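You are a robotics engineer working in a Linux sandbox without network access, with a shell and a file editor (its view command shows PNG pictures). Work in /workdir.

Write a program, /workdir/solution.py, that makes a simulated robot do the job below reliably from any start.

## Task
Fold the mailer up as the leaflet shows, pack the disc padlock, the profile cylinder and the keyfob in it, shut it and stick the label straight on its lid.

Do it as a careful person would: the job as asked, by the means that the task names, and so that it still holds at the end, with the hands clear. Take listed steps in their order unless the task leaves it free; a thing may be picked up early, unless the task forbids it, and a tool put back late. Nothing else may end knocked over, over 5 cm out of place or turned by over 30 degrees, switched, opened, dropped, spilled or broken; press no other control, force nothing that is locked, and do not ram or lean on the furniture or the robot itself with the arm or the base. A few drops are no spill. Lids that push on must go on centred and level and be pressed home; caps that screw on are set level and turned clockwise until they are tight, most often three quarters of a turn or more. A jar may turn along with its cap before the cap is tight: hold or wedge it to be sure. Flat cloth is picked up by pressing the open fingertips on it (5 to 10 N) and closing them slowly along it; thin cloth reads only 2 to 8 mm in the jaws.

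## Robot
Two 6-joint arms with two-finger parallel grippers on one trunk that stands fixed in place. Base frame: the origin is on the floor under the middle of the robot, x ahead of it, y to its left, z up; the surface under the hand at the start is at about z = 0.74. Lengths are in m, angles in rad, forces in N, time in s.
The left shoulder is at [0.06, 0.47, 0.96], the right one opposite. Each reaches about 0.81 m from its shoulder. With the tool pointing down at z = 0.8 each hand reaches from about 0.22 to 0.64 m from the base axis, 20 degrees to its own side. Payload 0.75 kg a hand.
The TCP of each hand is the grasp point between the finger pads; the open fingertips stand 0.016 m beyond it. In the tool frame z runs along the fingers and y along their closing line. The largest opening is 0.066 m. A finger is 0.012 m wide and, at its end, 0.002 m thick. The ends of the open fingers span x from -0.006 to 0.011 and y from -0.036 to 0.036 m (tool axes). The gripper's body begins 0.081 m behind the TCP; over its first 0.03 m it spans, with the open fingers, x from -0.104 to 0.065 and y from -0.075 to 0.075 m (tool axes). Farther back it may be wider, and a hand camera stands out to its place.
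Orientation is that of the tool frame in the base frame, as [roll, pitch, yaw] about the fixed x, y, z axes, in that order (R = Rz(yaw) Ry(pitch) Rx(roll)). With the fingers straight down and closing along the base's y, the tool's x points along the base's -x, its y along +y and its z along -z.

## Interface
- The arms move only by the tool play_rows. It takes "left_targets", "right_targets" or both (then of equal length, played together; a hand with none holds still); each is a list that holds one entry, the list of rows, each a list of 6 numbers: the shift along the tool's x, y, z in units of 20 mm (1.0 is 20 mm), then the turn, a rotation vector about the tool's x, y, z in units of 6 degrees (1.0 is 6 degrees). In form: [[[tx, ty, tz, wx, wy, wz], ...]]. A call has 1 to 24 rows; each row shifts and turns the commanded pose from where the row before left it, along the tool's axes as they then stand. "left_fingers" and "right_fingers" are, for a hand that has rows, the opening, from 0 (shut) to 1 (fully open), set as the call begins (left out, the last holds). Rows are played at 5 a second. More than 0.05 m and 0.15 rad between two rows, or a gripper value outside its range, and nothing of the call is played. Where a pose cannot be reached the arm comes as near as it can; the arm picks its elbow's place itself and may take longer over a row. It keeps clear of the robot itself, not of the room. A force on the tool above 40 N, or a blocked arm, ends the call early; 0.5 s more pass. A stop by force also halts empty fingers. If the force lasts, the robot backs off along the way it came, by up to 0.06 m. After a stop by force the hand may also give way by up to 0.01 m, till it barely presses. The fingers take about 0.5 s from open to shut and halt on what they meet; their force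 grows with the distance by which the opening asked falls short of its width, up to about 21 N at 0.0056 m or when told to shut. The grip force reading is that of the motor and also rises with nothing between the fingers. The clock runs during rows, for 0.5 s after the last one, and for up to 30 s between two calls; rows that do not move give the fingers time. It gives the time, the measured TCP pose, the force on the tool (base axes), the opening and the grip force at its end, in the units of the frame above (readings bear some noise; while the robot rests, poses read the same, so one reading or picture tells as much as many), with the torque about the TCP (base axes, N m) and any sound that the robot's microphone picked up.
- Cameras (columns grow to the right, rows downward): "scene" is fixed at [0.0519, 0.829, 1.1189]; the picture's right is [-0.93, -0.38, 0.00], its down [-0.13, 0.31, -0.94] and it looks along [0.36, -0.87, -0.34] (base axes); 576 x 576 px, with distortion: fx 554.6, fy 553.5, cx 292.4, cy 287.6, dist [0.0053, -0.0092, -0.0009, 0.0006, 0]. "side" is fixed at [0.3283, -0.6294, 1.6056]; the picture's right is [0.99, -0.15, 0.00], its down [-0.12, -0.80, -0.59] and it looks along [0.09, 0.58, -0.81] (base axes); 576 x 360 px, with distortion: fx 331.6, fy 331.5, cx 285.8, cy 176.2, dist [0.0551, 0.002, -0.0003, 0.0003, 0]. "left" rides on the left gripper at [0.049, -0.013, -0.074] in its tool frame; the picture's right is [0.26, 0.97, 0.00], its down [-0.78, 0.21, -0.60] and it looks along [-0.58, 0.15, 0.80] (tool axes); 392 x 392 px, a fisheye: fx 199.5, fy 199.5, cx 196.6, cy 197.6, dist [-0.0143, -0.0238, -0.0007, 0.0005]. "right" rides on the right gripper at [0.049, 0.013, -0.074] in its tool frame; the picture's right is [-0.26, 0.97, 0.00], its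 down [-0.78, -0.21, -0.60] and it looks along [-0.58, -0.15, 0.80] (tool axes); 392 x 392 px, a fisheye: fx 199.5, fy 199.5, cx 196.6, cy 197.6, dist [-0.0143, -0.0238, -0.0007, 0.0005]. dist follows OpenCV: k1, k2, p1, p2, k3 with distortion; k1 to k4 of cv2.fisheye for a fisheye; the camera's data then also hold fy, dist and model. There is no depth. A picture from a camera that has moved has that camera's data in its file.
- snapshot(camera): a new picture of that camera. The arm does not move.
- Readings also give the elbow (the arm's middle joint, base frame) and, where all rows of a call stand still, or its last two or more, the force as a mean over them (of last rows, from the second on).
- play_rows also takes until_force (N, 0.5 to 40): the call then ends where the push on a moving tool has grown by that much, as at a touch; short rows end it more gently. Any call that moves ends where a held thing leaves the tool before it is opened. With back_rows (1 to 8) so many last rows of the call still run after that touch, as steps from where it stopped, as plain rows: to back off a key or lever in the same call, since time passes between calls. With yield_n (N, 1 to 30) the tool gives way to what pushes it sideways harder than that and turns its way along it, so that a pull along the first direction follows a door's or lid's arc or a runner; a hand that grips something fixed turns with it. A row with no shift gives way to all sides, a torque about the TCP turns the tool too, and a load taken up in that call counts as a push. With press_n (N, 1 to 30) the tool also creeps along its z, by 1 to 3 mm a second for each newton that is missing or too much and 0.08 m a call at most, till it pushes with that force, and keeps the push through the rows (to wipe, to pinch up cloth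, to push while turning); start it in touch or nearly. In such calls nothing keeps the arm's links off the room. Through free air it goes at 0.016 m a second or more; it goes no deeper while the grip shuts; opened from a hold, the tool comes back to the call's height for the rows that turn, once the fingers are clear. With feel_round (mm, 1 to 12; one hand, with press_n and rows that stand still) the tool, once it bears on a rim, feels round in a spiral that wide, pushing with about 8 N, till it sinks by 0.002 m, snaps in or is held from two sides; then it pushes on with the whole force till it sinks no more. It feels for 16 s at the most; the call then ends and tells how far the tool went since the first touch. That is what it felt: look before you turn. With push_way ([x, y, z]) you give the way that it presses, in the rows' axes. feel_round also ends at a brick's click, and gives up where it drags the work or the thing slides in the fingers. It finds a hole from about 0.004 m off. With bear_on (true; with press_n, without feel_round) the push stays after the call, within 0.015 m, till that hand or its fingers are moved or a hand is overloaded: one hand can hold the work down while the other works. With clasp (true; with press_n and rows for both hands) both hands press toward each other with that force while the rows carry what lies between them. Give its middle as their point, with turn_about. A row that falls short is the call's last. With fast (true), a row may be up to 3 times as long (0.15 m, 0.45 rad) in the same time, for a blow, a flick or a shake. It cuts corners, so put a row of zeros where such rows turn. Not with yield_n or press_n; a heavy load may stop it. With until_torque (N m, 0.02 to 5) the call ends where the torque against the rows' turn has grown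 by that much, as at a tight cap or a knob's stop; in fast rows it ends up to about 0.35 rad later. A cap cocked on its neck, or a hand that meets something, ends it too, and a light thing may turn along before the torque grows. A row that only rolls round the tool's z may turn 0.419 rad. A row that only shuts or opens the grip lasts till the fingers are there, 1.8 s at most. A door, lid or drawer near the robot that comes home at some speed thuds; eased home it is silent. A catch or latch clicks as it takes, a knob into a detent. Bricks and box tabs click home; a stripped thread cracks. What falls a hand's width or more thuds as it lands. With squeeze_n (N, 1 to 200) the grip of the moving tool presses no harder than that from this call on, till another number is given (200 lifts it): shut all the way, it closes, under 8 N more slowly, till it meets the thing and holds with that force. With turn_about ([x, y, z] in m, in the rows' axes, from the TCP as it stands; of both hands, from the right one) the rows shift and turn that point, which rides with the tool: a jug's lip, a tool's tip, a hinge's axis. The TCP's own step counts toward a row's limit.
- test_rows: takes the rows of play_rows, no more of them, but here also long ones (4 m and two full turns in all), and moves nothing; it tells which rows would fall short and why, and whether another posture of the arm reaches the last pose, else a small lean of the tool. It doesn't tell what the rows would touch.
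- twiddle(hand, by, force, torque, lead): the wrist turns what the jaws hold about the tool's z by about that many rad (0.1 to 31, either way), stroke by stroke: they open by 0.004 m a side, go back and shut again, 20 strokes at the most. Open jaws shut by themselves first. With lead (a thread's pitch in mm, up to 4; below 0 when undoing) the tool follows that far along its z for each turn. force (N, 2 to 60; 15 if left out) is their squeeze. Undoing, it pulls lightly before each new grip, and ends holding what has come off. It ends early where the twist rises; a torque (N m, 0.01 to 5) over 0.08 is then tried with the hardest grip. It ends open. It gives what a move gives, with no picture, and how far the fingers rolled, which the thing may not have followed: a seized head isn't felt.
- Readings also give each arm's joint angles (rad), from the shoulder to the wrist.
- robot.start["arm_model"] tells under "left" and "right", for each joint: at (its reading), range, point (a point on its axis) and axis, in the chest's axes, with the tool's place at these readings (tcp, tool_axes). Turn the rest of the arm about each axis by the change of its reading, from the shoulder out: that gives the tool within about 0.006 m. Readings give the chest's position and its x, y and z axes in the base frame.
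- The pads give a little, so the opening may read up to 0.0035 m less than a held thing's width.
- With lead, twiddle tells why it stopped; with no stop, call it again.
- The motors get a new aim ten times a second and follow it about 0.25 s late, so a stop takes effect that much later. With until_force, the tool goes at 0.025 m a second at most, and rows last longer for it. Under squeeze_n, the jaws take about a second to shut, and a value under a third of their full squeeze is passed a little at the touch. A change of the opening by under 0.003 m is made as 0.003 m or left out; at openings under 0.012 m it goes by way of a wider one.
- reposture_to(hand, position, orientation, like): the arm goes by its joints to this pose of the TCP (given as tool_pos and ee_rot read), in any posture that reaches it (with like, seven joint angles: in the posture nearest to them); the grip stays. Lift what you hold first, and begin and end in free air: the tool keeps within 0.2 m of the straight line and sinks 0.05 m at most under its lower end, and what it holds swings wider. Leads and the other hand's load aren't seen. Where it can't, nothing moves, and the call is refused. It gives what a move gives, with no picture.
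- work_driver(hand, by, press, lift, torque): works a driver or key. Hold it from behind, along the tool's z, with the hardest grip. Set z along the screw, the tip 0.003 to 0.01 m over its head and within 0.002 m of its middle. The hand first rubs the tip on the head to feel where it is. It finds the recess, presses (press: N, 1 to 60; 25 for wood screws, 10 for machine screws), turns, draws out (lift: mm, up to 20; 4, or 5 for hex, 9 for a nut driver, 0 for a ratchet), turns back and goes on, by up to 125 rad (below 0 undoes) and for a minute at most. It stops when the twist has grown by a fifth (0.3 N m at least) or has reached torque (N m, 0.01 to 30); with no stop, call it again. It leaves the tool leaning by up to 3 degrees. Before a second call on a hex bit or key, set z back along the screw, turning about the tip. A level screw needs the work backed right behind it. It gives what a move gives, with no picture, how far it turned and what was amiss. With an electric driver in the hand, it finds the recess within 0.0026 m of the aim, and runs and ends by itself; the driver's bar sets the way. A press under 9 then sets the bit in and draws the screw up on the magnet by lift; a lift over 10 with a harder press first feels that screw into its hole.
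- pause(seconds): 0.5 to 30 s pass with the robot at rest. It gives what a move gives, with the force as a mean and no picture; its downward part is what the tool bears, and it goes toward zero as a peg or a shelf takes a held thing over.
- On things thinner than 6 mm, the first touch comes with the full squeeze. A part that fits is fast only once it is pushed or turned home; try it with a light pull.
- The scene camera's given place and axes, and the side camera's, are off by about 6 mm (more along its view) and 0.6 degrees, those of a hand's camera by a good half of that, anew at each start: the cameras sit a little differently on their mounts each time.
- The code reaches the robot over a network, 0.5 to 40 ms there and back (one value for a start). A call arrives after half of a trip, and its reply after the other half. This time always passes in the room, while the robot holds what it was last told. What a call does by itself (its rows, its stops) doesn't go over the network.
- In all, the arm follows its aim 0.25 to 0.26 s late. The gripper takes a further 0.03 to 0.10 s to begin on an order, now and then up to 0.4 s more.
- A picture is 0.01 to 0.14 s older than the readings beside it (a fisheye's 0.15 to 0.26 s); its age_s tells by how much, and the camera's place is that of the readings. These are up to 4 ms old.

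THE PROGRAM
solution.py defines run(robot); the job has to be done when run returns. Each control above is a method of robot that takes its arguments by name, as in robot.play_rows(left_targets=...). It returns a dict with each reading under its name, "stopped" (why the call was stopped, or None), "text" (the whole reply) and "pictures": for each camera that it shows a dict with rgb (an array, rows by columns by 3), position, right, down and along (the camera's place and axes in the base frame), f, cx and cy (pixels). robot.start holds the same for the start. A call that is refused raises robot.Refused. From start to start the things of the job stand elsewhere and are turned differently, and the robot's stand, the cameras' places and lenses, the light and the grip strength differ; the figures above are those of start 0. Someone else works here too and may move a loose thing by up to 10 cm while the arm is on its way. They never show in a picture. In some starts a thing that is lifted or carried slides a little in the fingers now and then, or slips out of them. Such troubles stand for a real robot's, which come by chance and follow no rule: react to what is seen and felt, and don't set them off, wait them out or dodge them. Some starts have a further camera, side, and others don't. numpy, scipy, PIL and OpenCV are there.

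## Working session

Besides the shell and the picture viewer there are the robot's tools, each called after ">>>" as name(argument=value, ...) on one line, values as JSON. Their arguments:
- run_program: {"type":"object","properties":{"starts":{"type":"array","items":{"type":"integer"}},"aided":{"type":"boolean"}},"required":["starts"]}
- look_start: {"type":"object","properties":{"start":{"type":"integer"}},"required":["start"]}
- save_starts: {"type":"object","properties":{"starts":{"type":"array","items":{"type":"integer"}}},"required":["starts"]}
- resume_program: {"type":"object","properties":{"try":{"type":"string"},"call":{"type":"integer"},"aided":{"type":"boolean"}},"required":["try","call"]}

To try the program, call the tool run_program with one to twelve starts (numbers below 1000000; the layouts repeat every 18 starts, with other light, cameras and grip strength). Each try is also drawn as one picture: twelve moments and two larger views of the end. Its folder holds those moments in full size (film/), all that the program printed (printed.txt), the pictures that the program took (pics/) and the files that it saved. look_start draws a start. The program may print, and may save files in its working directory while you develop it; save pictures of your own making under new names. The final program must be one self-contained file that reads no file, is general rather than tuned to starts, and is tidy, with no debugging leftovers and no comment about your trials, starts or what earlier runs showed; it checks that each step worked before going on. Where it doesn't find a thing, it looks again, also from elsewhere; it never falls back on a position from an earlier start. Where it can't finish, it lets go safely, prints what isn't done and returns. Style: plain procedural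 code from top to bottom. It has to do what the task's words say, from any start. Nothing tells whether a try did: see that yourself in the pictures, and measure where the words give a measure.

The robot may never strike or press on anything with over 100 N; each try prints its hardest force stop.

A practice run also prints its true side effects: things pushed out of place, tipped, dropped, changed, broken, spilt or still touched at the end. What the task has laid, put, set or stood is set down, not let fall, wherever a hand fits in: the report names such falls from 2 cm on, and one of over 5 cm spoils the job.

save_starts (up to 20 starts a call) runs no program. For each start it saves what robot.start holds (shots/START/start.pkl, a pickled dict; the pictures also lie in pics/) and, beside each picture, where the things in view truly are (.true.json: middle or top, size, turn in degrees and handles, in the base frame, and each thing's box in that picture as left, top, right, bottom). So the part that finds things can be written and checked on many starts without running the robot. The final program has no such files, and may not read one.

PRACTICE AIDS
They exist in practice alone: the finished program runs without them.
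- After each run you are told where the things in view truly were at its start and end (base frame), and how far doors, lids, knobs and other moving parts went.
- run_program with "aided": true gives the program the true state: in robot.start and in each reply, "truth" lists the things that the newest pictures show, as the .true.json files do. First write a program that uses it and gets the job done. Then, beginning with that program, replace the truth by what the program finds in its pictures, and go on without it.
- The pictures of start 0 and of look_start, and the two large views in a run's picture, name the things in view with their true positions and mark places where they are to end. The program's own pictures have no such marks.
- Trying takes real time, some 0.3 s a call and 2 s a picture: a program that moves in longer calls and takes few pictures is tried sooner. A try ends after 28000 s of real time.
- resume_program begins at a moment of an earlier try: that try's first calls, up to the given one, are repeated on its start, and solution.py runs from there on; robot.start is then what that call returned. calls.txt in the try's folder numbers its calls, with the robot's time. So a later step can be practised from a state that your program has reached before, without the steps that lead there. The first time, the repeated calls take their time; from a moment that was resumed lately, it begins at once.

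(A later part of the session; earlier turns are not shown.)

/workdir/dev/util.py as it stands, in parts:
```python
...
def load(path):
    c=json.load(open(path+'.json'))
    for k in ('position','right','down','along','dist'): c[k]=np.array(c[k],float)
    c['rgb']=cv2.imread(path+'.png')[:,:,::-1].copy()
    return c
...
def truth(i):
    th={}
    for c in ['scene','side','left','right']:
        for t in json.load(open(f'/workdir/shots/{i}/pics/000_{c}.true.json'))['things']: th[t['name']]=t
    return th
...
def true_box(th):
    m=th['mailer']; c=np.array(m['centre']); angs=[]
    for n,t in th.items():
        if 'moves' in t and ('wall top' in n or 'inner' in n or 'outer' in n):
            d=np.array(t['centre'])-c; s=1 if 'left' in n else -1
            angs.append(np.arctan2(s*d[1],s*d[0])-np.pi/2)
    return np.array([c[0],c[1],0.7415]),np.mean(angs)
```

View /workdir/v/a.png

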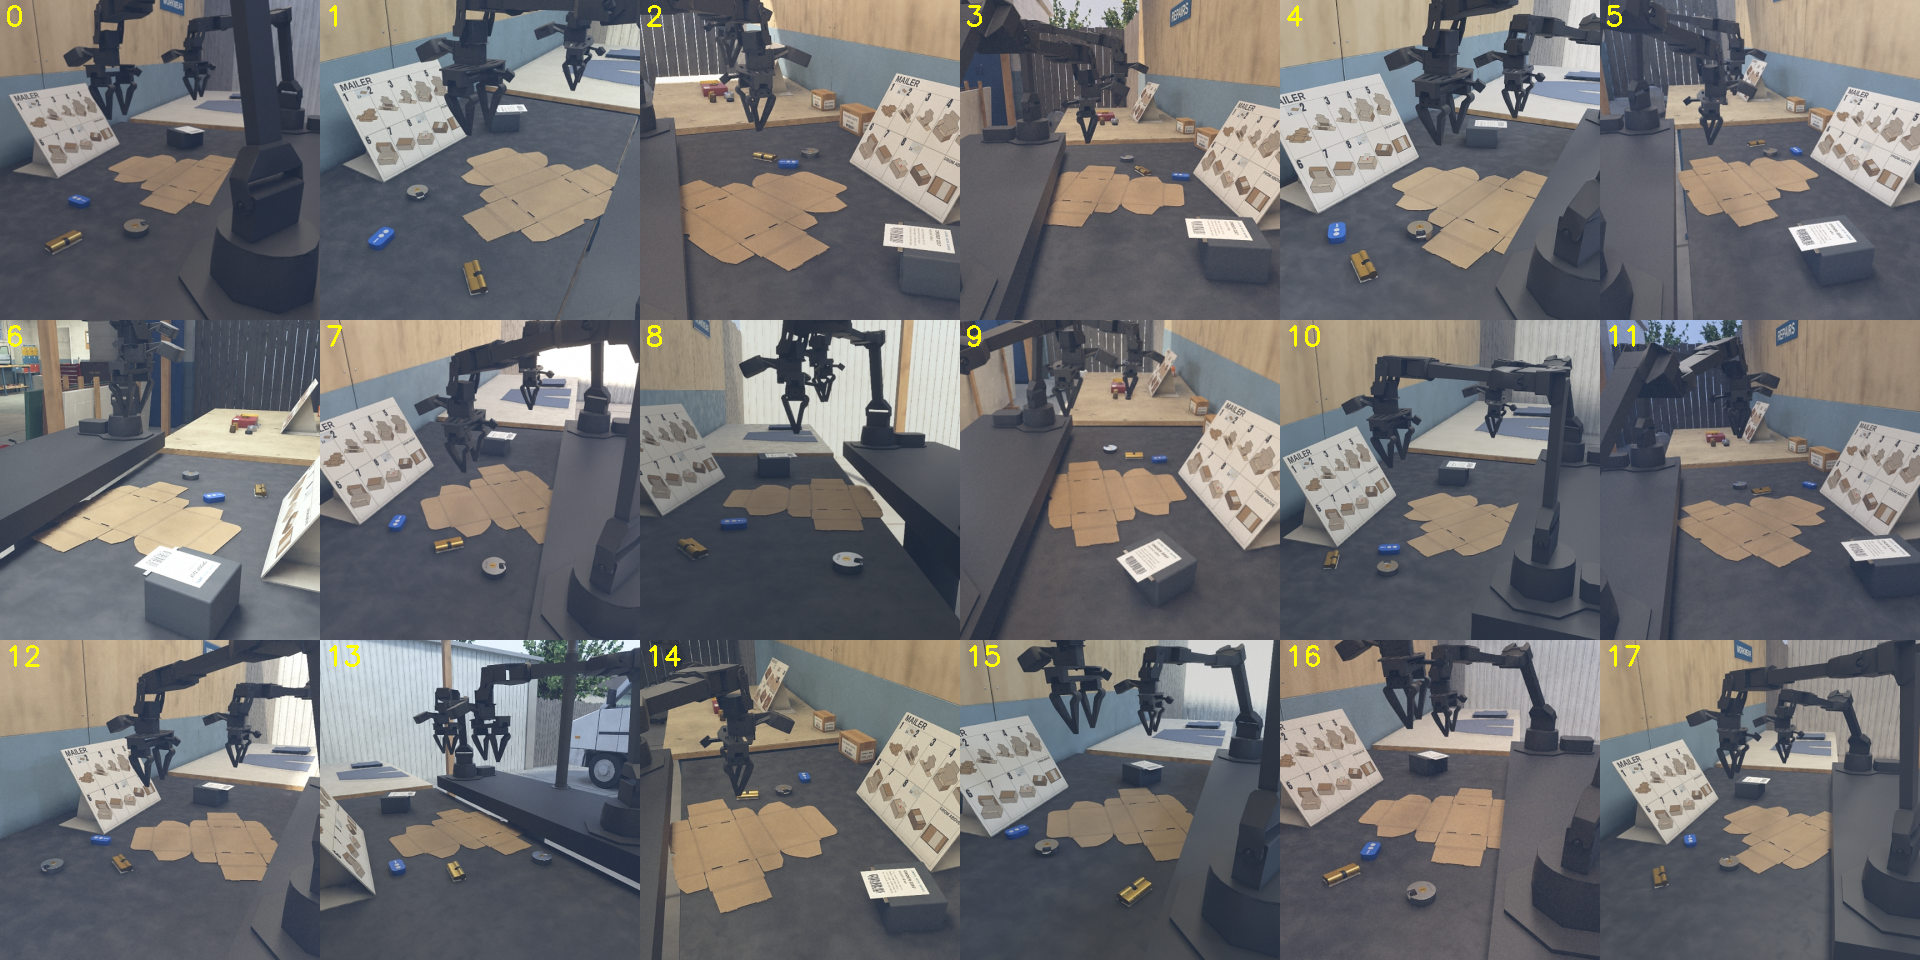

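```bash
cd /workdir/dev; cat > lib0.py <<'E'
import numpy as np, cv2, pickle
from scipy.spatial.transform import Rotation as Rot
np.set_printoptions(precision=4, suppress=True, linewidth=200)
HANDS = ('left', 'right')
S = {'cmd': {}, 'log': []}
def rot(axis, deg): return Rot.from_euler(axis, deg, degrees=True).as_matrix()
DOWN = np.diag([-1., 1., -1.])
def pose(p, R=np.eye(3)):
    T = np.eye(4); T[:3, :3] = R; T[:3, 3] = p; return T
def inv(T): return pose(-T[:3, :3].T @ T[:3, 3], T[:3, :3].T)
def rotvec(R): return Rot.from_matrix(R).as_rotvec()
def turn(v): return Rot.from_rotvec(v).as_matrix()
def read(h):
    r = S['now']; return pose(r[h + '_tool_pos'], Rot.from_euler('xyz', r[h + '_ee_rot']).as_matrix())
def blend(A, B, t):
    return pose(A[:3, 3] + t * (B[:3, 3] - A[:3, 3]), A[:3, :3] @ turn(t * rotvec(A[:3, :3].T @ B[:3, :3])))
def begin(robot):
    S['robot'] = robot; S['now'] = robot.start
    for h in HANDS: S['cmd'][h] = read(h)
def row(A, B):
    D = inv(A) @ B
    return [float(v) for v in np.r_[D[:3, 3] / 0.02, rotvec(D[:3, :3]) / np.radians(6)]]
def move(paths, fingers={}, step=0.03, astep=0.12, rest=0, **opt):
    paths = {h: [S['cmd'][h]] + (list(p) if isinstance(p, list) else [p]) for h, p in paths.items()}
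    m = max(len(p) for p in paths.values())
    for p in paths.values(): p += [p[-1]] * (m - len(p))
    fine = {h: [p[0]] for h, p in paths.items()}
    for k in range(1, m):
        n = 1
        for p in paths.values():
            D = inv(p[k - 1]) @ p[k]
            n = max(n, int(np.ceil(np.linalg.norm(D[:3, 3]) / step)), int(np.ceil(np.linalg.norm(rotvec(D[:3, :3])) / astep)))
        for h, p in paths.items(): fine[h] += [blend(p[k - 1], p[k], (i + 1) / n) for i in range(n)]
    for h in fine: fine[h] += [fine[h][-1]] * rest
    n = len(next(iter(fine.values()))) - 1
    for a in range(0, n, 24):
        args = dict(opt)
        for h, p in fine.items():
            args[h + '_targets'] = [[row(p[i], p[i + 1]) for i in range(a, min(a + 24, n))]]
            if h in fingers: args[h + '_fingers'] = fingers[h]
        r = S['robot'].play_rows(**args); S['now'] = r
        for h, p in fine.items(): S['cmd'][h] = p[min(a + 24, n)]
        extra = [l for l in r['text'].split('\n') if not l.startswith(('clock', 'left_', 'right_', 'chest', 'left joints', 'right joints'))]
        if extra or r['stopped']: print('   !', r['stopped'], extra)
        S['log'].append(('move', {k: v for k, v in r.items() if k not in ('pictures', 'truth')}, {h: S['cmd'][h].copy() for h in HANDS}))
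        if r['stopped'] or 'out of reach' in r['text']: return False
    return True
def snap(cam):
    r = S['robot'].snapshot(camera=cam); c = r['pictures'][cam]
    S['truth'] = {t['name']: t for t in r.get('truth', [])}
    S['log'].append(('snap', cam, c, {k: v for k, v in S['now'].items() if k not in ('pictures', 'truth')}, S['truth']))
    return c
def show(h, tag=''):
    T = read(h); D = T[:3, 3] - S['cmd'][h][:3, 3]; r = S['now']
    print(tag, h[0], 't', r['clock'], 'pos', T[:3, 3], 'read-cmd', np.round(D * 1000, 1), np.round(np.degrees(rotvec(T[:3, :3] @ S['cmd'][h][:3, :3].T)), 1), 'F', r[h + '_ft_force'], 'w', r[h + '_gripper_width'])
def dump():
    pickle.dump(S['log'], open('log.pkl', 'wb'))
E
cat > e1.py <<'E'
def run(robot):
    begin(robot)
    # gripper silhouettes
    for yaw in (-35, 55):
        for f in (1.0, 0.0):
            move({'left': pose([0.31, 0.52, 1.0], rot('z', yaw) @ DOWN)}, {'left': f}, rest=3); show('left'); snap('scene')
            if yaw == 55: snap('left')
    move({'left': pose([0.35, 0.25, 0.95], DOWN)}, {'left': 1})
    # pose errors
    for h, s in (('left', 1), ('right', -1)):
        move({h: pose([0.35, s * 0.25, 0.95], DOWN)}, {h: 1})
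        for p, yaw, lean in [((0.35, 0.08, 0.9), 0, 0), ((0.35, 0.0, 0.85), 0, 20), ((0.35, 0.0, 0.82), -60, 30), ((0.45, 0.05, 0.85), -90, 30), ((0.35, 0.15, 0.82), -60, 0), ((0.35, 0.08, 0.9), 0, 0)]:
            R = rot('x', -s * lean) @ rot('z', s * yaw) @ DOWN
            move({h: pose([p[0], s * p[1], p[2]], R)}, rest=2); show(h); snap(h)
        # touch the table
        T = pose([0.5, s * 0.22, 0.79], DOWN) if s < 0 else pose([0.45, 0.2, 0.79], DOWN)
        move({h: T}, {h: 0}, rest=2); show(h)
        for k in range(12):
            T = pose([0, 0, -0.022 if k == 0 else -0.003]) @ T
            move({h: T}, rest=2); show(h, 'down %.3f' % T[2, 3])
            if S['now']['stopped']: break
        move({h: pose([0, 0, 0.05]) @ T}, rest=2); show(h)
        move({h: pose([0, 0, -0.06]) @ S['cmd'][h]}, step=0.004, until_force=5); show(h, 'until')
        S['cmd'][h] = read(h)
        move({h: S['cmd'][h]}, rest=2); show(h, 'zero')
        move({h: pose([0, 0, 0.05]) @ S['cmd'][h]}, rest=2); show(h, 'up')
        move({h: pose([0.35, s * 0.3, 0.95], DOWN)}); show(h)
    dump()
E
cat lib0.py e1.py > ../solution.py
```

```text
(no output)
```

>>> run_program(starts=[0], aided=true)

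```text
start 0: the program ran to its end; ended at 92 s after 73 calls; force stops 0; side effects: none; picture: runs/003_start0/film.png
truly, at the start (base frame, m): mailer middle [0.303, -0.057, 0.741], turned -99.0 degrees; disc padlock middle [0.339, 0.295, 0.749], turned 136.0 degrees; mailer inside top [0.307, -0.058, 0.743], turned -99.0 degrees; profile cylinder middle [0.463, 0.396, 0.748], turned 71.0 degrees; keyfob middle [0.546, 0.231, 0.748], turned -11.0 degrees; label middle [0.437, -0.392, 0.815], turned -122.0 degrees; mailer right outer wall middle [0.282, -0.193, 0.741], turned to 0.0 degrees (shut 90.0, open 0.0); mailer right back ear middle [0.376, -0.197, 0.741], turned to 0.0 degrees (shut 90.0, open 0.0); mailer back wall middle [0.397, -0.072, 0.741], turned to -0.0 degrees (shut 90.0, open 0.0); mailer right wall top middle [0.277, -0.229, 0.741], turned to 0.0 degrees (shut 90.0, open 0.0); mailer left inner wall middle [0.335, 0.151, 0.741], turned to 0.0 degrees (shut 90.0, open 0.0); mailer right front ear middle [0.191, -0.169, 0.741], turned to -0.0 degrees (shut 90.0, open 0.0); mailer front wall middle [0.209, -0.043, 0.741], turned to 0.0 degrees (shut 90.0, open 0.0); mailer right inner wall middle [0.271, -0.265, 0.741], turned to 0.0 degrees (shut 90.0, open 0.0); mailer left wall top middle [0.33, 0.115, 0.741], turned to 0.0 degrees (shut 90.0, open 0.0); mailer right lid wing middle [0.472, -0.201, 0.741], turned to 0.0 degrees (shut 90.0, open 0.0)
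truly, at the end (base frame, m): mailer middle [0.306, -0.056, 0.742], turned -98.0 degrees; disc padlock middle [0.339, 0.295, 0.749], turned 136.0 degrees; mailer inside top [0.31, -0.056, 0.743], turned -98.0 degrees; profile cylinder middle [0.463, 0.396, 0.748], turned 71.0 degrees; keyfob middle [0.546, 0.231, 0.748], turned -11.0 degrees; label middle [0.437, -0.392, 0.815], turned -122.0 degrees; mailer right inner wall middle [0.275, -0.264, 0.742], turned to 0.0 degrees (shut 90.0, open 0.0); label feeder middle [0.459, -0.406, 0.777], turned -122.0 degrees; mailer right wall top middle [0.281, -0.228, 0.742], turned to -0.0 degrees (shut 90.0, open 0.0); mailer right back ear middle [0.38, -0.196, 0.742], turned to 0.0 degrees (shut 90.0, open 0.0); mailer right outer wall middle [0.286, -0.191, 0.742], turned to 0.0 degrees (shut 90.0, open 0.0); mailer left inner wall middle [0.337, 0.152, 0.742], turned to -0.0 degrees (shut 90.0, open 0.0); mailer right lid wing middle [0.476, -0.199, 0.741], turned to -0.0 degrees (shut 90.0, open 0.0); mailer left wall top middle [0.332, 0.116, 0.742], turned to -0.0 degrees (shut 90.0, open 0.0); mailer right front ear middle [0.195, -0.168, 0.742], turned to 0.0 degrees (shut 90.0, open 0.0); mailer left outer wall middle [0.326, 0.08, 0.742], turned to 0.0 degrees (shut 90.0, open 0.0)
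truly, parts that move: mailer right outer wall turns from 90 (shut) to 0 (open) degrees: 0 at the start, 0 to 0 on the way, 0 at the end; mailer right back ear turns from 90 (shut) to 0 (open) degrees: 0 at the start, 0 to 0 on the way, 0 at the end; mailer back wall turns from 90 (shut) to 0 (open) degrees: -0 at the start, -0 to -0 on the way, -0 at the end; mailer right wall top turns from 90 (shut) to 0 (open) degrees: 0 at the start, 0 to 0 on the way, -0 at the end; mailer left inner wall turns from 90 (shut) to 0 (open) degrees: 0 at the start, 0 to 0 on the way, -0 at the end; mailer right front ear turns from 90 (shut) to 0 (open) degrees: -0 at the start, -0 to -0 on the way, 0 at the end; mailer front wall turns from 90 (shut) to 0 (open) degrees: 0 at the start, 0 to 0 on the way, 0 at the end; mailer right inner wall turns from 90 (shut) to 0 (open) degrees: 0 at the start, 0 to 0 on the way, 0 at the end
 [ 0.8 -1.3  2.5] [ 0.  -0.  -0.1] F [-5.6, -7.6, -0.1] w 0.0659
 r t 69.7 pos [ 0.4974 -0.2191  0.7931] read-cmd [-2.6  0.9  3.1] [ 0.2  0.6 -0.4] F [-8.5, -4.5, 2.0] w 0.0
down 0.768 r t 70.9 pos [ 0.4993 -0.2181  0.772 ] read-cmd [-0.7  1.9  4. ] [ 0.4  0.3 -0.4] F [-3.6, -2.0, 3.9] w 0.0
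down 0.765 r t 72.0 pos [ 0.4991 -0.218   0.7685] read-cmd [-0.9  2.   3.5] [ 0.3  0.4 -0.4] F [-4.1, -2.2, 2.5] w 0.0
down 0.762 r t 73.1 pos [ 0.4993 -0.2178  0.7657] read-cmd [-0.7  2.2  3.7] [ 0.3  0.4 -0.4] F [-4.4, -2.6, 3.9] w 0.0
down 0.759 r t 74.2 pos [ 0.4996 -0.2179  0.763 ] read-cmd [-0.4  2.1  4. ] [ 0.4  0.3 -0.4] F [-3.6, -1.6, 3.1] w 0.0
down 0.756 r t 75.3 pos [ 0.4992 -0.2179  0.7596] read-cmd [-0.8  2.1  3.6] [ 0.3  0.4 -0.4] F [-4.4, -1.9, 2.8] w 0.0
down 0.753 r t 76.5 pos [ 0.4996 -0.2175  0.7585] read-cmd [-0.4  2.5  5.5] [ 0.4  0.3 -0.4] F [-5.1, -3.1, 5.8] w 0.0
down 0.750 r t 77.6 pos [ 0.4998 -0.2174  0.7584] read-cmd [-0.2  2.6  8.4] [ 0.4  0.2 -0.4] F [-8.5, -5.3, 11.9] w 0.0
down 0.747 r t 78.7 pos [ 0.5009 -0.2173  0.7584] read-cmd [ 0.9  2.7 11.4] [ 0.6 -0.  -0.3] F [-6.5, -3.6, 13.4] w 0.0
down 0.744 r t 79.8 pos [ 0.5014 -0.217   0.7583] read-cmd [ 1.4  3.  14.3] [ 0.6 -0.1 -0.3] F [-9.9, -5.0, 18.0] w 0.0
down 0.741 r t 81.0 pos [ 0.5022 -0.2165  0.7583] read-cmd [ 2.2  3.5 17.3] [ 0.7 -0.3 -0.2] F [-13.1, -7.1, 23.7] w 0.0
down 0.738 r t 82.1 pos [ 0.5034 -0.2157  0.758 ] read-cmd [ 3.4  4.3 20. ] [ 0.9 -0.6 -0.2] F [-12.8, -8.5, 26.1] w 0.0
down 0.735 r t 83.2 pos [ 0.5042 -0.2153  0.758 ] read-cmd [ 4.2  4.7 23. ] [ 1.  -0.8 -0.1] F [-14.8, -8.7, 29.2] w 0.0
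 r t 84.5 pos [ 0.4967 -0.2192  0.7743] read-cmd [ -3.3   0.8 -10.7] [-0.1  1.3 -0.2] F [10.0, 5.7, -5.1] w 0.0
   ! stopped in row 10 (right hand): the force on the tool changed by as much as was asked; the commanded pose now lies on the row's line, as far along as the tool got ["stopped in row 10 (right hand): the force on the tool changed by as much as was asked; the commanded pose now lies on the row's line, as far along as the tool got"]
until r t 87.0 pos [ 0.5007 -0.217   0.7587] read-cmd [ 0.7  3.  33.7] [ 0.5  0.2 -0.2] F [4.2, 0.4, -0.3] w 0.0
zero r t 88.1 pos [ 0.5006 -0.217   0.7587] read-cmd [-0.1  0.   0. ] [ 0.  -0.   0.1] F [2.6, 1.4, 0.0] w 0.0
up r t 89.5 pos [ 0.4956 -0.2198  0.7958] read-cmd [ -5.1  -2.8 -12.9] [-0.8  1.4  0.1] F [1.6, 0.5, -5.7] w 0.0
 r t 91.6 pos [ 0.3524 -0.3001  0.949 ] read-cmd [ 2.4 -0.1 -1. ] [0.2 0.3 0.1] F [7.4, 3.4, -0.4] w 0.0
```

```bash
cd /workdir; head -48 runs/003_start0/printed.txt | cut -c1-220; ls runs/003_start0 runs/003_start0/pics | grep -v json | tr '\n' ' '; python3 -c "
import cv2, numpy as np, glob
fs=sorted(glob.glob('runs/003_start0/pics/*_scene.png'))[1:]
ims=[cv2.imread(f)[40:420,40:520] for f in fs]
im=np.vstack([np.hstack(ims[:2]),np.hstack(ims[2:])]).astype(np.float32)
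im=(255*(im/255)**0.6).astype(np.uint8)
cv2.imwrite('v/a.png',cv2.resize(im,None,fx=1.7,fy=1.7,interpolation=cv2.INTER_CUBIC))
"
```

```text
 l t 3.4 pos [0.3096 0.519  0.9981] read-cmd [-0.4 -1.  -1.9] [-0.6  0.4  0. ] F [6.1, 0.5, 2.4] w 0.0659
 l t 5.1 pos [0.3097 0.5191 0.9984] read-cmd [-0.3 -0.9 -1.6] [-0.7  0.1 -0.1] F [5.7, 0.5, 2.1] w 0.0
 l t 9.1 pos [0.3096 0.5192 0.9982] read-cmd [-0.4 -0.8 -1.8] [-0.7  0.1 -0.4] F [5.3, 1.8, 0.3] w 0.0659
 l t 10.8 pos [0.3094 0.5194 0.9982] read-cmd [-0.6 -0.6 -1.8] [-0.6  0.   0.1] F [2.9, 1.1, -0.7] w 0.0
 l t 16.3 pos [0.3506 0.0822 0.902 ] read-cmd [0.6 2.2 2. ] [ 0.2 -0.2  0.1] F [-5.8, 8.3, -0.5] w 0.0657
 l t 18.1 pos [0.3551 0.0014 0.8549] read-cmd [5.1 1.4 4.9] [ 0.1 -0.6  0.2] F [0.2, 0.1, 3.1] w 0.0657
 l t 20.8 pos [ 0.3523 -0.0005  0.8251] read-cmd [ 2.3 -0.5  5.1] [ 0.1 -0.3 -0.1] F [0.3, -0.4, 2.8] w 0.0657
 l t 22.8 pos [0.4513 0.0527 0.8509] read-cmd [1.3 2.7 0.9] [ 0.1 -0.   0.6] F [-8.9, 7.0, 1.4] w 0.0657
 l t 25.1 pos [0.3514 0.1513 0.8143] read-cmd [ 1.4  1.3 -5.7] [0.6 0.3 0.3] F [5.9, -6.2, -4.6] w 0.0657
 l t 27.8 pos [0.3525 0.0825 0.9016] read-cmd [2.5 2.5 1.6] [ 0.1 -0.3 -0. ] F [-6.3, 8.8, 0.1] w 0.0657
 l t 30.2 pos [0.4525 0.1994 0.7944] read-cmd [ 2.5 -0.6  4.4] [ 0.  -0.1  0.2] F [-2.2, 1.1, 2.7] w 0.0
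down 0.768 l t 31.3 pos [0.4527 0.1987 0.7738] read-cmd [ 2.7 -1.3  5.8] [-0.1 -0.2 -0. ] F [-0.8, 1.0, 3.3] w 0.0
down 0.765 l t 32.4 pos [0.4523 0.1991 0.7704] read-cmd [ 2.3 -0.9  5.4] [-0.  -0.1 -0. ] F [-1.6, 1.2, 2.8] w 0.0
down 0.762 l t 33.5 pos [0.4526 0.1989 0.7674] read-cmd [ 2.6 -1.1  5.4] [-0.1 -0.2 -0. ] F [-1.0, 0.8, 2.7] w 0.0
down 0.759 l t 34.7 pos [0.4525 0.199  0.7646] read-cmd [ 2.5 -1.   5.6] [-0.1 -0.2 -0. ] F [-2.0, 0.2, 3.5] w 0.0
down 0.756 l t 35.8 pos [0.4526 0.1991 0.7615] read-cmd [ 2.6 -0.9  5.5] [-0.1 -0.2 -0. ] F [-0.7, -0.3, 2.9] w 0.0
down 0.753 l t 36.9 pos [0.4527 0.1989 0.7584] read-cmd [ 2.7 -1.1  5.4] [-0.1 -0.2 -0. ] F [-1.0, 1.4, 3.0] w 0.0
down 0.750 l t 38.0 pos [0.4527 0.1991 0.7564] read-cmd [ 2.7 -0.9  6.4] [-0.1 -0.2 -0. ] F [-3.0, 1.4, 7.7] w 0.0
down 0.747 l t 39.2 pos [0.4527 0.1991 0.7563] read-cmd [ 2.7 -0.9  9.3] [-0.1 -0.2  0.1] F [-4.3, 2.6, 11.1] w 0.0
down 0.744 l t 40.3 pos [0.4528 0.199  0.7562] read-cmd [ 2.8 -1.  12.2] [-0.1 -0.2  0.1] F [-7.3, 5.2, 17.1] w 0.0
down 0.741 l t 41.4 pos [0.4529 0.199  0.7561] read-cmd [ 2.9 -1.  15.1] [-0.1 -0.2  0.1] F [-9.5, 5.9, 23.2] w 0.0
down 0.738 l t 42.5 pos [0.453 0.199 0.756] read-cmd [ 3. -1. 18.] [-0.1 -0.2  0.1] F [-10.6, 6.1, 28.7] w 0.0
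down 0.735 l t 43.6 pos [0.4531 0.199  0.756 ] read-cmd [ 3.1 -1.  21. ] [-0.1 -0.2  0.1] F [-15.8, 10.8, 33.4] w 0.0
 l t 45.0 pos [0.4487 0.2019 0.7762] read-cmd [-1.3  1.9 -8.8] [0.7 0.9 0.1] F [5.7, -4.0, -6.2] w 0.0
   ! stopped in row 11 (left hand): the force on the tool changed by as much as was asked; the commanded pose now lies on the row's line, as far along as the tool got ["stopped in row 11 (left hand): the force on the too
until l t 47.6 pos [0.4525 0.1991 0.7563] read-cmd [ 2.5 -0.9 31.3] [-0.1 -0.1  0.1] F [2.8, -1.4, 1.0] w 0.0
zero l t 48.8 pos [0.4525 0.1991 0.7564] read-cmd [0.  0.  0.1] [0. 0. 0.] F [7.2, -4.7, -0.3] w 0.0
up l t 50.1 pos [0.4466 0.2034 0.7951] read-cmd [ -5.9   4.3 -11.2] [ 0.9  1.3 -0. ] F [0.9, -0.8, -6.1] w 0.0
 l t 52.0 pos [0.3505 0.2981 0.9483] read-cmd [ 0.5 -1.9 -1.7] [0.1 0.  0.1] F [6.7, -4.0, -1.2] w 0.0
 r t 55.6 pos [ 0.3487 -0.08    0.9021] read-cmd [-1.3  0.   2.1] [ 0.2 -0.2  0.1] F [-5.9, -8.7, -1.4] w 0.0659
 r t 57.4 pos [0.3522 0.0007 0.8553] read-cmd [2.2 0.7 5.3] [ 0.1 -0.4 -0.2] F [1.6, 1.6, 3.1] w 0.0659
 r t 60.1 pos [0.3507 0.0025 0.8254] read-cmd [0.7 2.5 5.4] [ 0.2 -0.2  0.1] F [-0.7, -1.4, 1.8] w 0.0659
 r t 62.1 pos [ 0.4488 -0.0508  0.8534] read-cmd [-1.2 -0.8  3.4] [ 0.1  0.2 -0.1] F [-9.1, -7.5, 1.9] w 0.0659
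 r t 64.4 pos [ 0.3507 -0.1499  0.8142] read-cmd [ 0.7  0.1 -5.8] [-0.3  0.3  0. ] F [6.3, 7.1, -4.9] w 0.0659
 r t 67.2 pos [ 0.3508 -0.0813  0.9025] read-cmd [ 0.8 -1.3  2.5] [ 0.  -0.  -0.1] F [-5.6, -7.6, -0.1] w 0.0659
 r t 69.7 pos [ 0.4974 -0.2191  0.7931] read-cmd [-2.6  0.9  3.1] [ 0.2  0.6 -0.4] F [-8.5, -4.5, 2.0] w 0.0
down 0.768 r t 70.9 pos [ 0.4993 -0.2181  0.772 ] read-cmd [-0.7  1.9  4. ] [ 0.4  0.3 -0.4] F [-3.6, -2.0, 3.9] w 0.0
down 0.765 r t 72.0 pos [ 0.4991 -0.218   0.7685] read-cmd [-0.9  2.   3.5] [ 0.3  0.4 -0.4] F [-4.1, -2.2, 2.5] w 0.0
down 0.762 r t 73.1 pos [ 0.4993 -0.2178  0.7657] read-cmd [-0.7  2.2  3.7] [ 0.3  0.4 -0.4] F [-4.4, -2.6, 3.9] w 0.0
down 0.759 r t 74.2 pos [ 0.4996 -0.2179  0.763 ] read-cmd [-0.4  2.1  4. ] [ 0.4  0.3 -0.4] F [-3.6, -1.6, 3.1] w 0.0
down 0.756 r t 75.3 pos [ 0.4992 -0.2179  0.7596] read-cmd [-0.8  2.1  3.6] [ 0.3  0.4 -0.4] F [-4.4, -1.9, 2.8] w 0.0
down 0.753 r t 76.5 pos [ 0.4996 -0.2175  0.7585] read-cmd [-0.4  2.5  5.5] [ 0.4  0.3 -0.4] F [-5.1, -3.1, 5.8] w 0.0
down 0.750 r t 77.6 pos [ 0.4998 -0.2174  0.7584] read-cmd [-0.2  2.6  8.4] [ 0.4  0.2 -0.4] F [-8.5, -5.3, 11.9] w 0.0
down 0.747 r t 78.7 pos [ 0.5009 -0.2173  0.7584] read-cmd [ 0.9  2.7 11.4] [ 0.6 -0.  -0.3] F [-6.5, -3.6, 13.4] w 0.0
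down 0.744 r t 79.8 pos [ 0.5014 -0.217   0.7583] read-cmd [ 1.4  3.  14.3] [ 0.6 -0.1 -0.3] F [-9.9, -5.0, 18.0] w 0.0
down 0.741 r t 81.0 pos [ 0.5022 -0.2165  0.7583] read-cmd [ 2.2  3.5 17.3] [ 0.7 -0.3 -0.2] F [-13.1, -7.1, 23.7] w 0.0
down 0.738 r t 82.1 pos [ 0.5034 -0.2157  0.758 ] read-cmd [ 3.4  4.3 20. ] [ 0.9 -0.6 -0.2] F [-12.8, -8.5, 26.1] w 0.0
down 0.735 r t 83.2 pos [ 0.5042 -0.2153  0.758 ] read-cmd [ 4.2  4.7 23. ] [ 1.  -0.8 -0.1] F [-14.8, -8.7, 29.2] w 0.0
runs/003_start0: calls.txt film film.png log.pkl pics printed.txt solution.py  runs/003_start0/pics: 000_left.png 000_right.png 000_scene.png 000_side.png 002_scene.png 004_scene.png 006_scene.png 007_left.png 009_scene.png 010_left.png 015_left.png 017_left.png 019_left.png 022_left.png 024_left.png 027_left.png 053_right.png 055_right.png 057_right.png 060_right.png 062_right.png 065_right.png 
```

View /workdir/v/a.png

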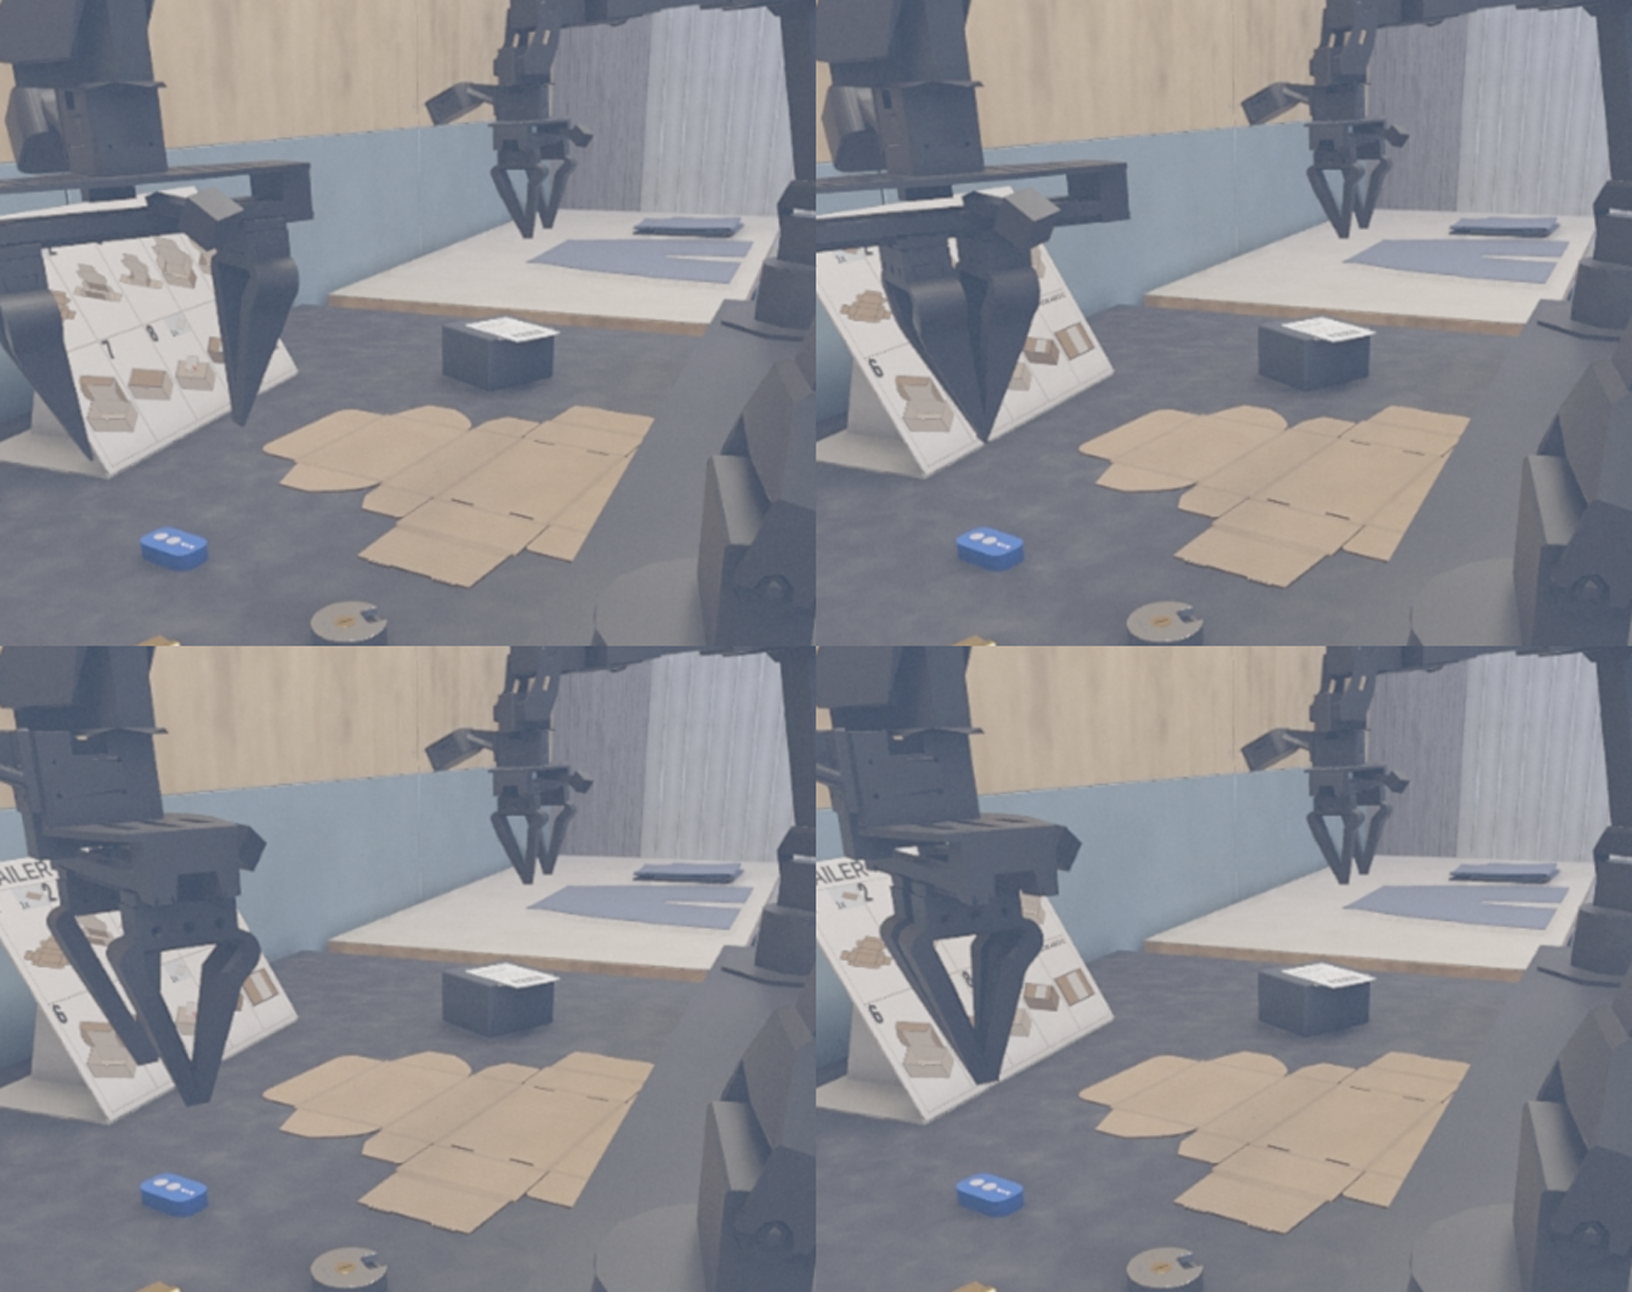

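```bash
cd /workdir/dev; cat > vis0.py <<'E'
# ---- the mailer: panels in the flat blank (mm; x towards the lid, y to the left)
def mirrored(half): return half + [(x, -y) for x, y in half[::-1]]
def flipx(pts): return [(-x, y) for x, y in pts[::-1]]
def flipy(pts): return [(x, -y) for x, y in pts[::-1]]
EAR = [(64.5, 100), (127, 100), (127, 135), (113, 158), (69, 158), (64.5, 153)]
WING = [(131.5, 92), (243, 92), (221, 150), (192, 150), (170, 139.5), (151, 126), (138, 111), (131.5, 99)]
PANELS = {  # name: parent, hinge point, hinge axis, outline
    'base': (None, None, None, mirrored([(61.5, 103.2)]) [::-1] + mirrored([(-61.5, 103.2)])),
    'back': ('base', (61.5, 0), (0, -1), [(61.5, -100), (128.6, -100), (128.6, 100), (61.5, 100)]),
    'front': ('base', (-61.5, 0), (0, 1), [(-61.5, 100), (-128.3, 100), (-128.3, -100), (-61.5, -100)]),
    'lid': ('back', (128.6, 0), (0, -1), [(128.6, -92), (248.3, -92), (248.3, 92), (128.6, 92)]),
    'tuck': ('lid', (248.3, 0), (0, -1), [(248.3, -88.5), (292, -88.5), (301, -86), (307, -80), (309.5, -71), (309.5, 71), (307, 80), (301, 86), (292, 88.5), (248.3, 88.5)]),
}
for sd, sg in (('L', 1), ('R', -1)):
    fl = (lambda p: p) if sg > 0 else flipy
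    PANELS['outer' + sd] = ('base', (0, sg * 103.2), (sg, 0), fl([(-61.5, 103.2), (61.5, 103.2), (61.5, 170.2), (-61.5, 170.2)]))
    PANELS['top' + sd] = ('outer' + sd, (0, sg * 170.2), (sg, 0), fl([(-59.5, 170.2), (59.5, 170.2), (59.5, 177), (-59.5, 177)]))
    PANELS['inner' + sd] = ('top' + sd, (0, sg * 177), (sg, 0), fl([(-58, 177), (58, 177), (55, 243), (-55, 243)]))
    PANELS['bear' + sd] = ('back', (0, sg * 100), (sg, 0), fl(EAR))
    PANELS['fear' + sd] = ('front', (0, sg * 100), (sg, 0), fl(flipx(EAR)))
    PANELS['wing' + sd] = ('lid', (0, sg * 92), (sg, 0), fl(WING))
HALF = 0.0015
def frames(ang):
    F = {}
    for n, (par, pt, ax, _) in PANELS.items():
        if par is None: F[n] = np.eye(4); continue
        R = turn(np.radians(ang.get(n, 0.0)) * np.array([ax[0], ax[1], 0.0])); p = np.array([pt[0], pt[1], 0]) / 1000
        F[n] = F[par] @ pose(p - R @ p, R)
    return F
def cam_pose(c):
    u, _, v = np.linalg.svd(np.stack([c['right'], c['down'], c['along']], 1))
    return pose(c['position'], u @ v)
def pixels(c, Q):
    x, y, z = Q[..., 0], Q[..., 1], Q[..., 2]; d = c['dist']
    if c['model'] == 'fisheye':
        r = np.hypot(x, y) + 1e-12; t = np.minimum(np.arctan2(r, z), 1.5); t2 = t * t
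        k = t * (1 + t2 * (d[0] + t2 * (d[1] + t2 * (d[2] + t2 * d[3])))) / r
        a, b = k * x, k * y
    else:
        z = np.maximum(z, 1e-3); x = x / z; y = y / z; r2 = np.minimum(x * x + y * y, 3); k = 1 + r2 * (d[0] + r2 * (d[1] + r2 * d[4]))
        a = x * k + 2 * d[2] * x * y + d[3] * (r2 + 2 * x * x); b = y * k + d[2] * (r2 + 2 * y * y) + 2 * d[3] * x * y
    return np.stack([c['f'] * a + c['cx'], c['fy'] * b + c['cy']], -1)
def apply(T, P): return np.asarray(P) @ T[:3, :3].T + T[:3, 3]
def sample(img, uv):
    sh = uv.shape[:-1]; uv = uv.reshape(1, -1, 2).astype(np.float32)
    out = np.concatenate([cv2.remap(img, uv[:, i:i + 30000, 0], uv[:, i:i + 30000, 1], cv2.INTER_LINEAR)[0] for i in range(0, uv.shape[1], 30000)])
    return out.reshape(sh + img.shape[2:])
def inside(poly, P):
    ok = np.zeros(P.shape[:-1], bool)
    for a, b in zip(poly, np.roll(poly, -1, 0)):
        if a[1] != b[1]:
            ok ^= ((a[1] > P[..., 1]) != (b[1] > P[..., 1])) & (P[..., 0] < a[0] + (P[..., 1] - a[1]) * (b[0] - a[0]) / (b[1] - a[1]))
    return ok
POLY = {n: np.array(v[3], float) / 1000 for n, v in PANELS.items()}
def rim_samples(gap=0.005):
    out = []
    for i, (n, poly) in enumerate(POLY.items()):
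        for a, b in zip(poly, np.roll(poly, -1, 0)):
            L = np.linalg.norm(b - a); t = (b - a) / L; k = max(1, int(L / gap))
            for j in range(k): out.append(np.r_[i, a + (b - a) * (j + 0.5) / k, t[1], -t[0]])
    return np.array(out)
E
cat > t1.py <<'E'
exec(open('lib0.py').read()); exec(open('vis0.py').read())
from util import truth, true_box
RIM=rim_samples(); names=list(POLY)
P2=RIM[:,1:3]; N2=RIM[:,3:5]
free=np.ones(len(RIM),bool)
for n in names: free&=~inside(POLY[n],P2+N2*0.006)
P2=P2[free];N2=N2[free]
def fit(c,T):  # T camera<-box
    rgb=cv2.GaussianBlur(c['rgb'].astype(np.float32),(0,0),0.7)
    f=rgb[...,0]*1.0+rgb[...,1]*0.3-rgb[...,2]*0.8
    for rng in (25,15,8,5,3,3):
        eye=inv(T)[:3,3]; far=((P2-eye[:2])*N2).sum(1)>0
        P=np.c_[P2,np.where(far,HALF,-HALF)]; N=np.c_[N2,0*far]; Tn=np.c_[-N2[:,1],N2[:,0],0*far]
        uv=pixels(c,apply(T,P)); t=pixels(c,apply(T,P+Tn*1e-3))-uv; o=pixels(c,apply(T,P+N*1e-3))-uv
        n=np.c_[t[:,1],-t[:,0]]; n/=np.linalg.norm(n,axis=1)[:,None]; n*=np.sign((n*o).sum(1))[:,None]
        s=np.arange(-rng-1,rng+1.1,0.5); v=sample(f,uv[:,None]+s[None,:,None]*n[:,None])
        g=(v[:,:-4]-v[:,4:]); s=s[2:-2]; k=(g*np.exp(-(s/rng)**2*0.5)).argmax(1); k=np.clip(k,1,len(s)-2); i=np.arange(len(k))
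        d=s[k]+0.25*(g[i,k+1]-g[i,k-1])/np.maximum(2*g[i,k]-g[i,k+1]-g[i,k-1],1e-3)
        ok=(g[i,k]>0.4*np.percentile(g[i,k],80))&(np.hypot(uv[:,0]-196,uv[:,1]-196)<205 if c['model']=='fisheye' else True)&(uv>3).all(1)&(uv<c['rgb'].shape[1]-3).all(1)&(np.abs(d)<rng)
        tgt=uv+d[:,None]*n
        from scipy.optimize import least_squares
        def res(x): return ((pixels(c,apply(T@pose(x[:3],turn(x[3:])),P[ok]))-tgt[ok])*n[ok]).sum(1)
        r=least_squares(res,np.zeros(6),loss='cauchy',f_scale=max(0.4,rng/8),x_scale=[.01]*3+[.05]*3)
        T=T@pose(r.x[:3],turn(r.x[3:]))
    return T,r.fun,tgt[ok],P[ok]
if __name__=='__main__':
    log=pickle.load(open('/workdir/runs/003_start0/log.pkl','rb'))
    p,a=true_box(truth(0)); B=pose(p,rot('z',np.degrees(a)))
    ims=[]
    for e in log:
        if e[0]=='snap' and e[1] in HANDS and e[2]['position'][1]<0.4:
            c=e[2]; h=e[1]; C=cam_pose(c); T,r,tgt,P=fit(c,inv(C)@B)
            Ct=B@inv(T); S['now']=e[3]; tool=read(h); toolt=Ct@inv(C)@tool
            print(h,len(r),'med %.2f'%np.median(abs(r)),'tcp err mm',np.round(1000*(toolt[:3,3]-tool[:3,3]),1),'rot err base',np.round(np.degrees(rotvec(toolt[:3,:3]@tool[:3,:3].T)),1),'tool',np.round(np.degrees(rotvec(tool[:3,:3].T@toolt[:3,:3])),1),np.round(e[3][h+'_joint angles'],2))
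            im=cv2.resize(c['rgb'][:,:,::-1],None,fx=1.5,fy=1.5)
            for u in pixels(c,apply(T,P)): cv2.circle(im,(int((u[0]+.5)*1.5),int((u[1]+.5)*1.5)),1,(0,255,0),-1)
            ims.append(im)
    cv2.imwrite('/workdir/v/a.png',np.vstack([np.hstack(ims[1:4]),np.hstack(ims[7:10])]))
E
python3 t1.py
```

```text
left 164 med 0.33 tcp err mm [3.  3.8 2.3] rot err base [1.5 0.7 1. ] tool [-1.5  0.7 -1. ] [ 0.93  0.51  0.    1.36 -0.    1.26  0.93]
left 186 med 0.39 tcp err mm [-0.3  5.  -0.1] rot err base [1.7 0.8 0.3] tool [-1.7  0.6 -0.6] [0.94 0.62 0.   1.38 0.26 0.86 0.8 ]
left 132 med 0.38 tcp err mm [  9.5  13.7 -16. ] rot err base [-0.7 -0.7 -3.5] tool [ 1.4 -0.   3.4] [ 0.9   0.63  0.    1.54  0.56  0.62 -0.55]
left 155 med 0.72 tcp err mm [ -2.2   4.3 -14.4] rot err base [-0.4 -1.2  0.5] tool [-1.3 -0.4  0.2] [ 0.68  0.68  0.    1.35  0.54  0.84 -1.19]
left 207 med 0.18 tcp err mm [-0.   6.9  0. ] rot err base [1.7 0.  0.9] tool [-0.8  1.4 -0.9] [ 0.83  0.5   0.    1.72 -0.01  0.93 -0.21]
left 155 med 0.31 tcp err mm [3.  4.4 2.4] rot err base [1.8 0.7 1.1] tool [-1.8  0.7 -1.1] [ 0.93  0.51  0.    1.36 -0.    1.26  0.93]
right 190 med 0.23 tcp err mm [ 3.8 -7.5 -0.7] rot err base [-0.1  0.6 -1.3] tool [0.1 0.5 1.3] [0.93 0.51 0.   1.37 0.   1.26 0.93]
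right 176 med 0.29 tcp err mm [ 8.2 -5.4 -1.3] rot err base [-0.3  1.4 -1.1] tool [0.3 0.9 1.5] [0.94 0.62 0.   1.38 0.26 0.86 0.8 ]
right 72 med 0.62 tcp err mm [16.1 12.8 17.2] rot err base [-6.5  1.   2.3] tool [ 1.5  6.7 -1.5] [ 0.91  0.63  0.    1.55  0.56  0.61 -0.55]
right 137 med 0.22 tcp err mm [7.8 1.9 1.6] rot err base [ 0.3  1.9 -0.5] tool [-1.4 -0.3  1.4] [ 0.69  0.67  0.    1.35  0.55  0.84 -1.19]
right 170 med 0.30 tcp err mm [ 4.8 -0.5  0.4] rot err base [-0.3  0.7 -1.7] tool [-0.5  0.7  1.7] [ 0.83  0.5   0.    1.72  0.    0.93 -0.22]
right 191 med 0.24 tcp err mm [ 4.4 -7.8 -0.4] rot err base [-0.1  0.5 -1.2] tool [0.1 0.5 1.2] [0.93 0.51 0.   1.36 0.   1.27 0.93]
```

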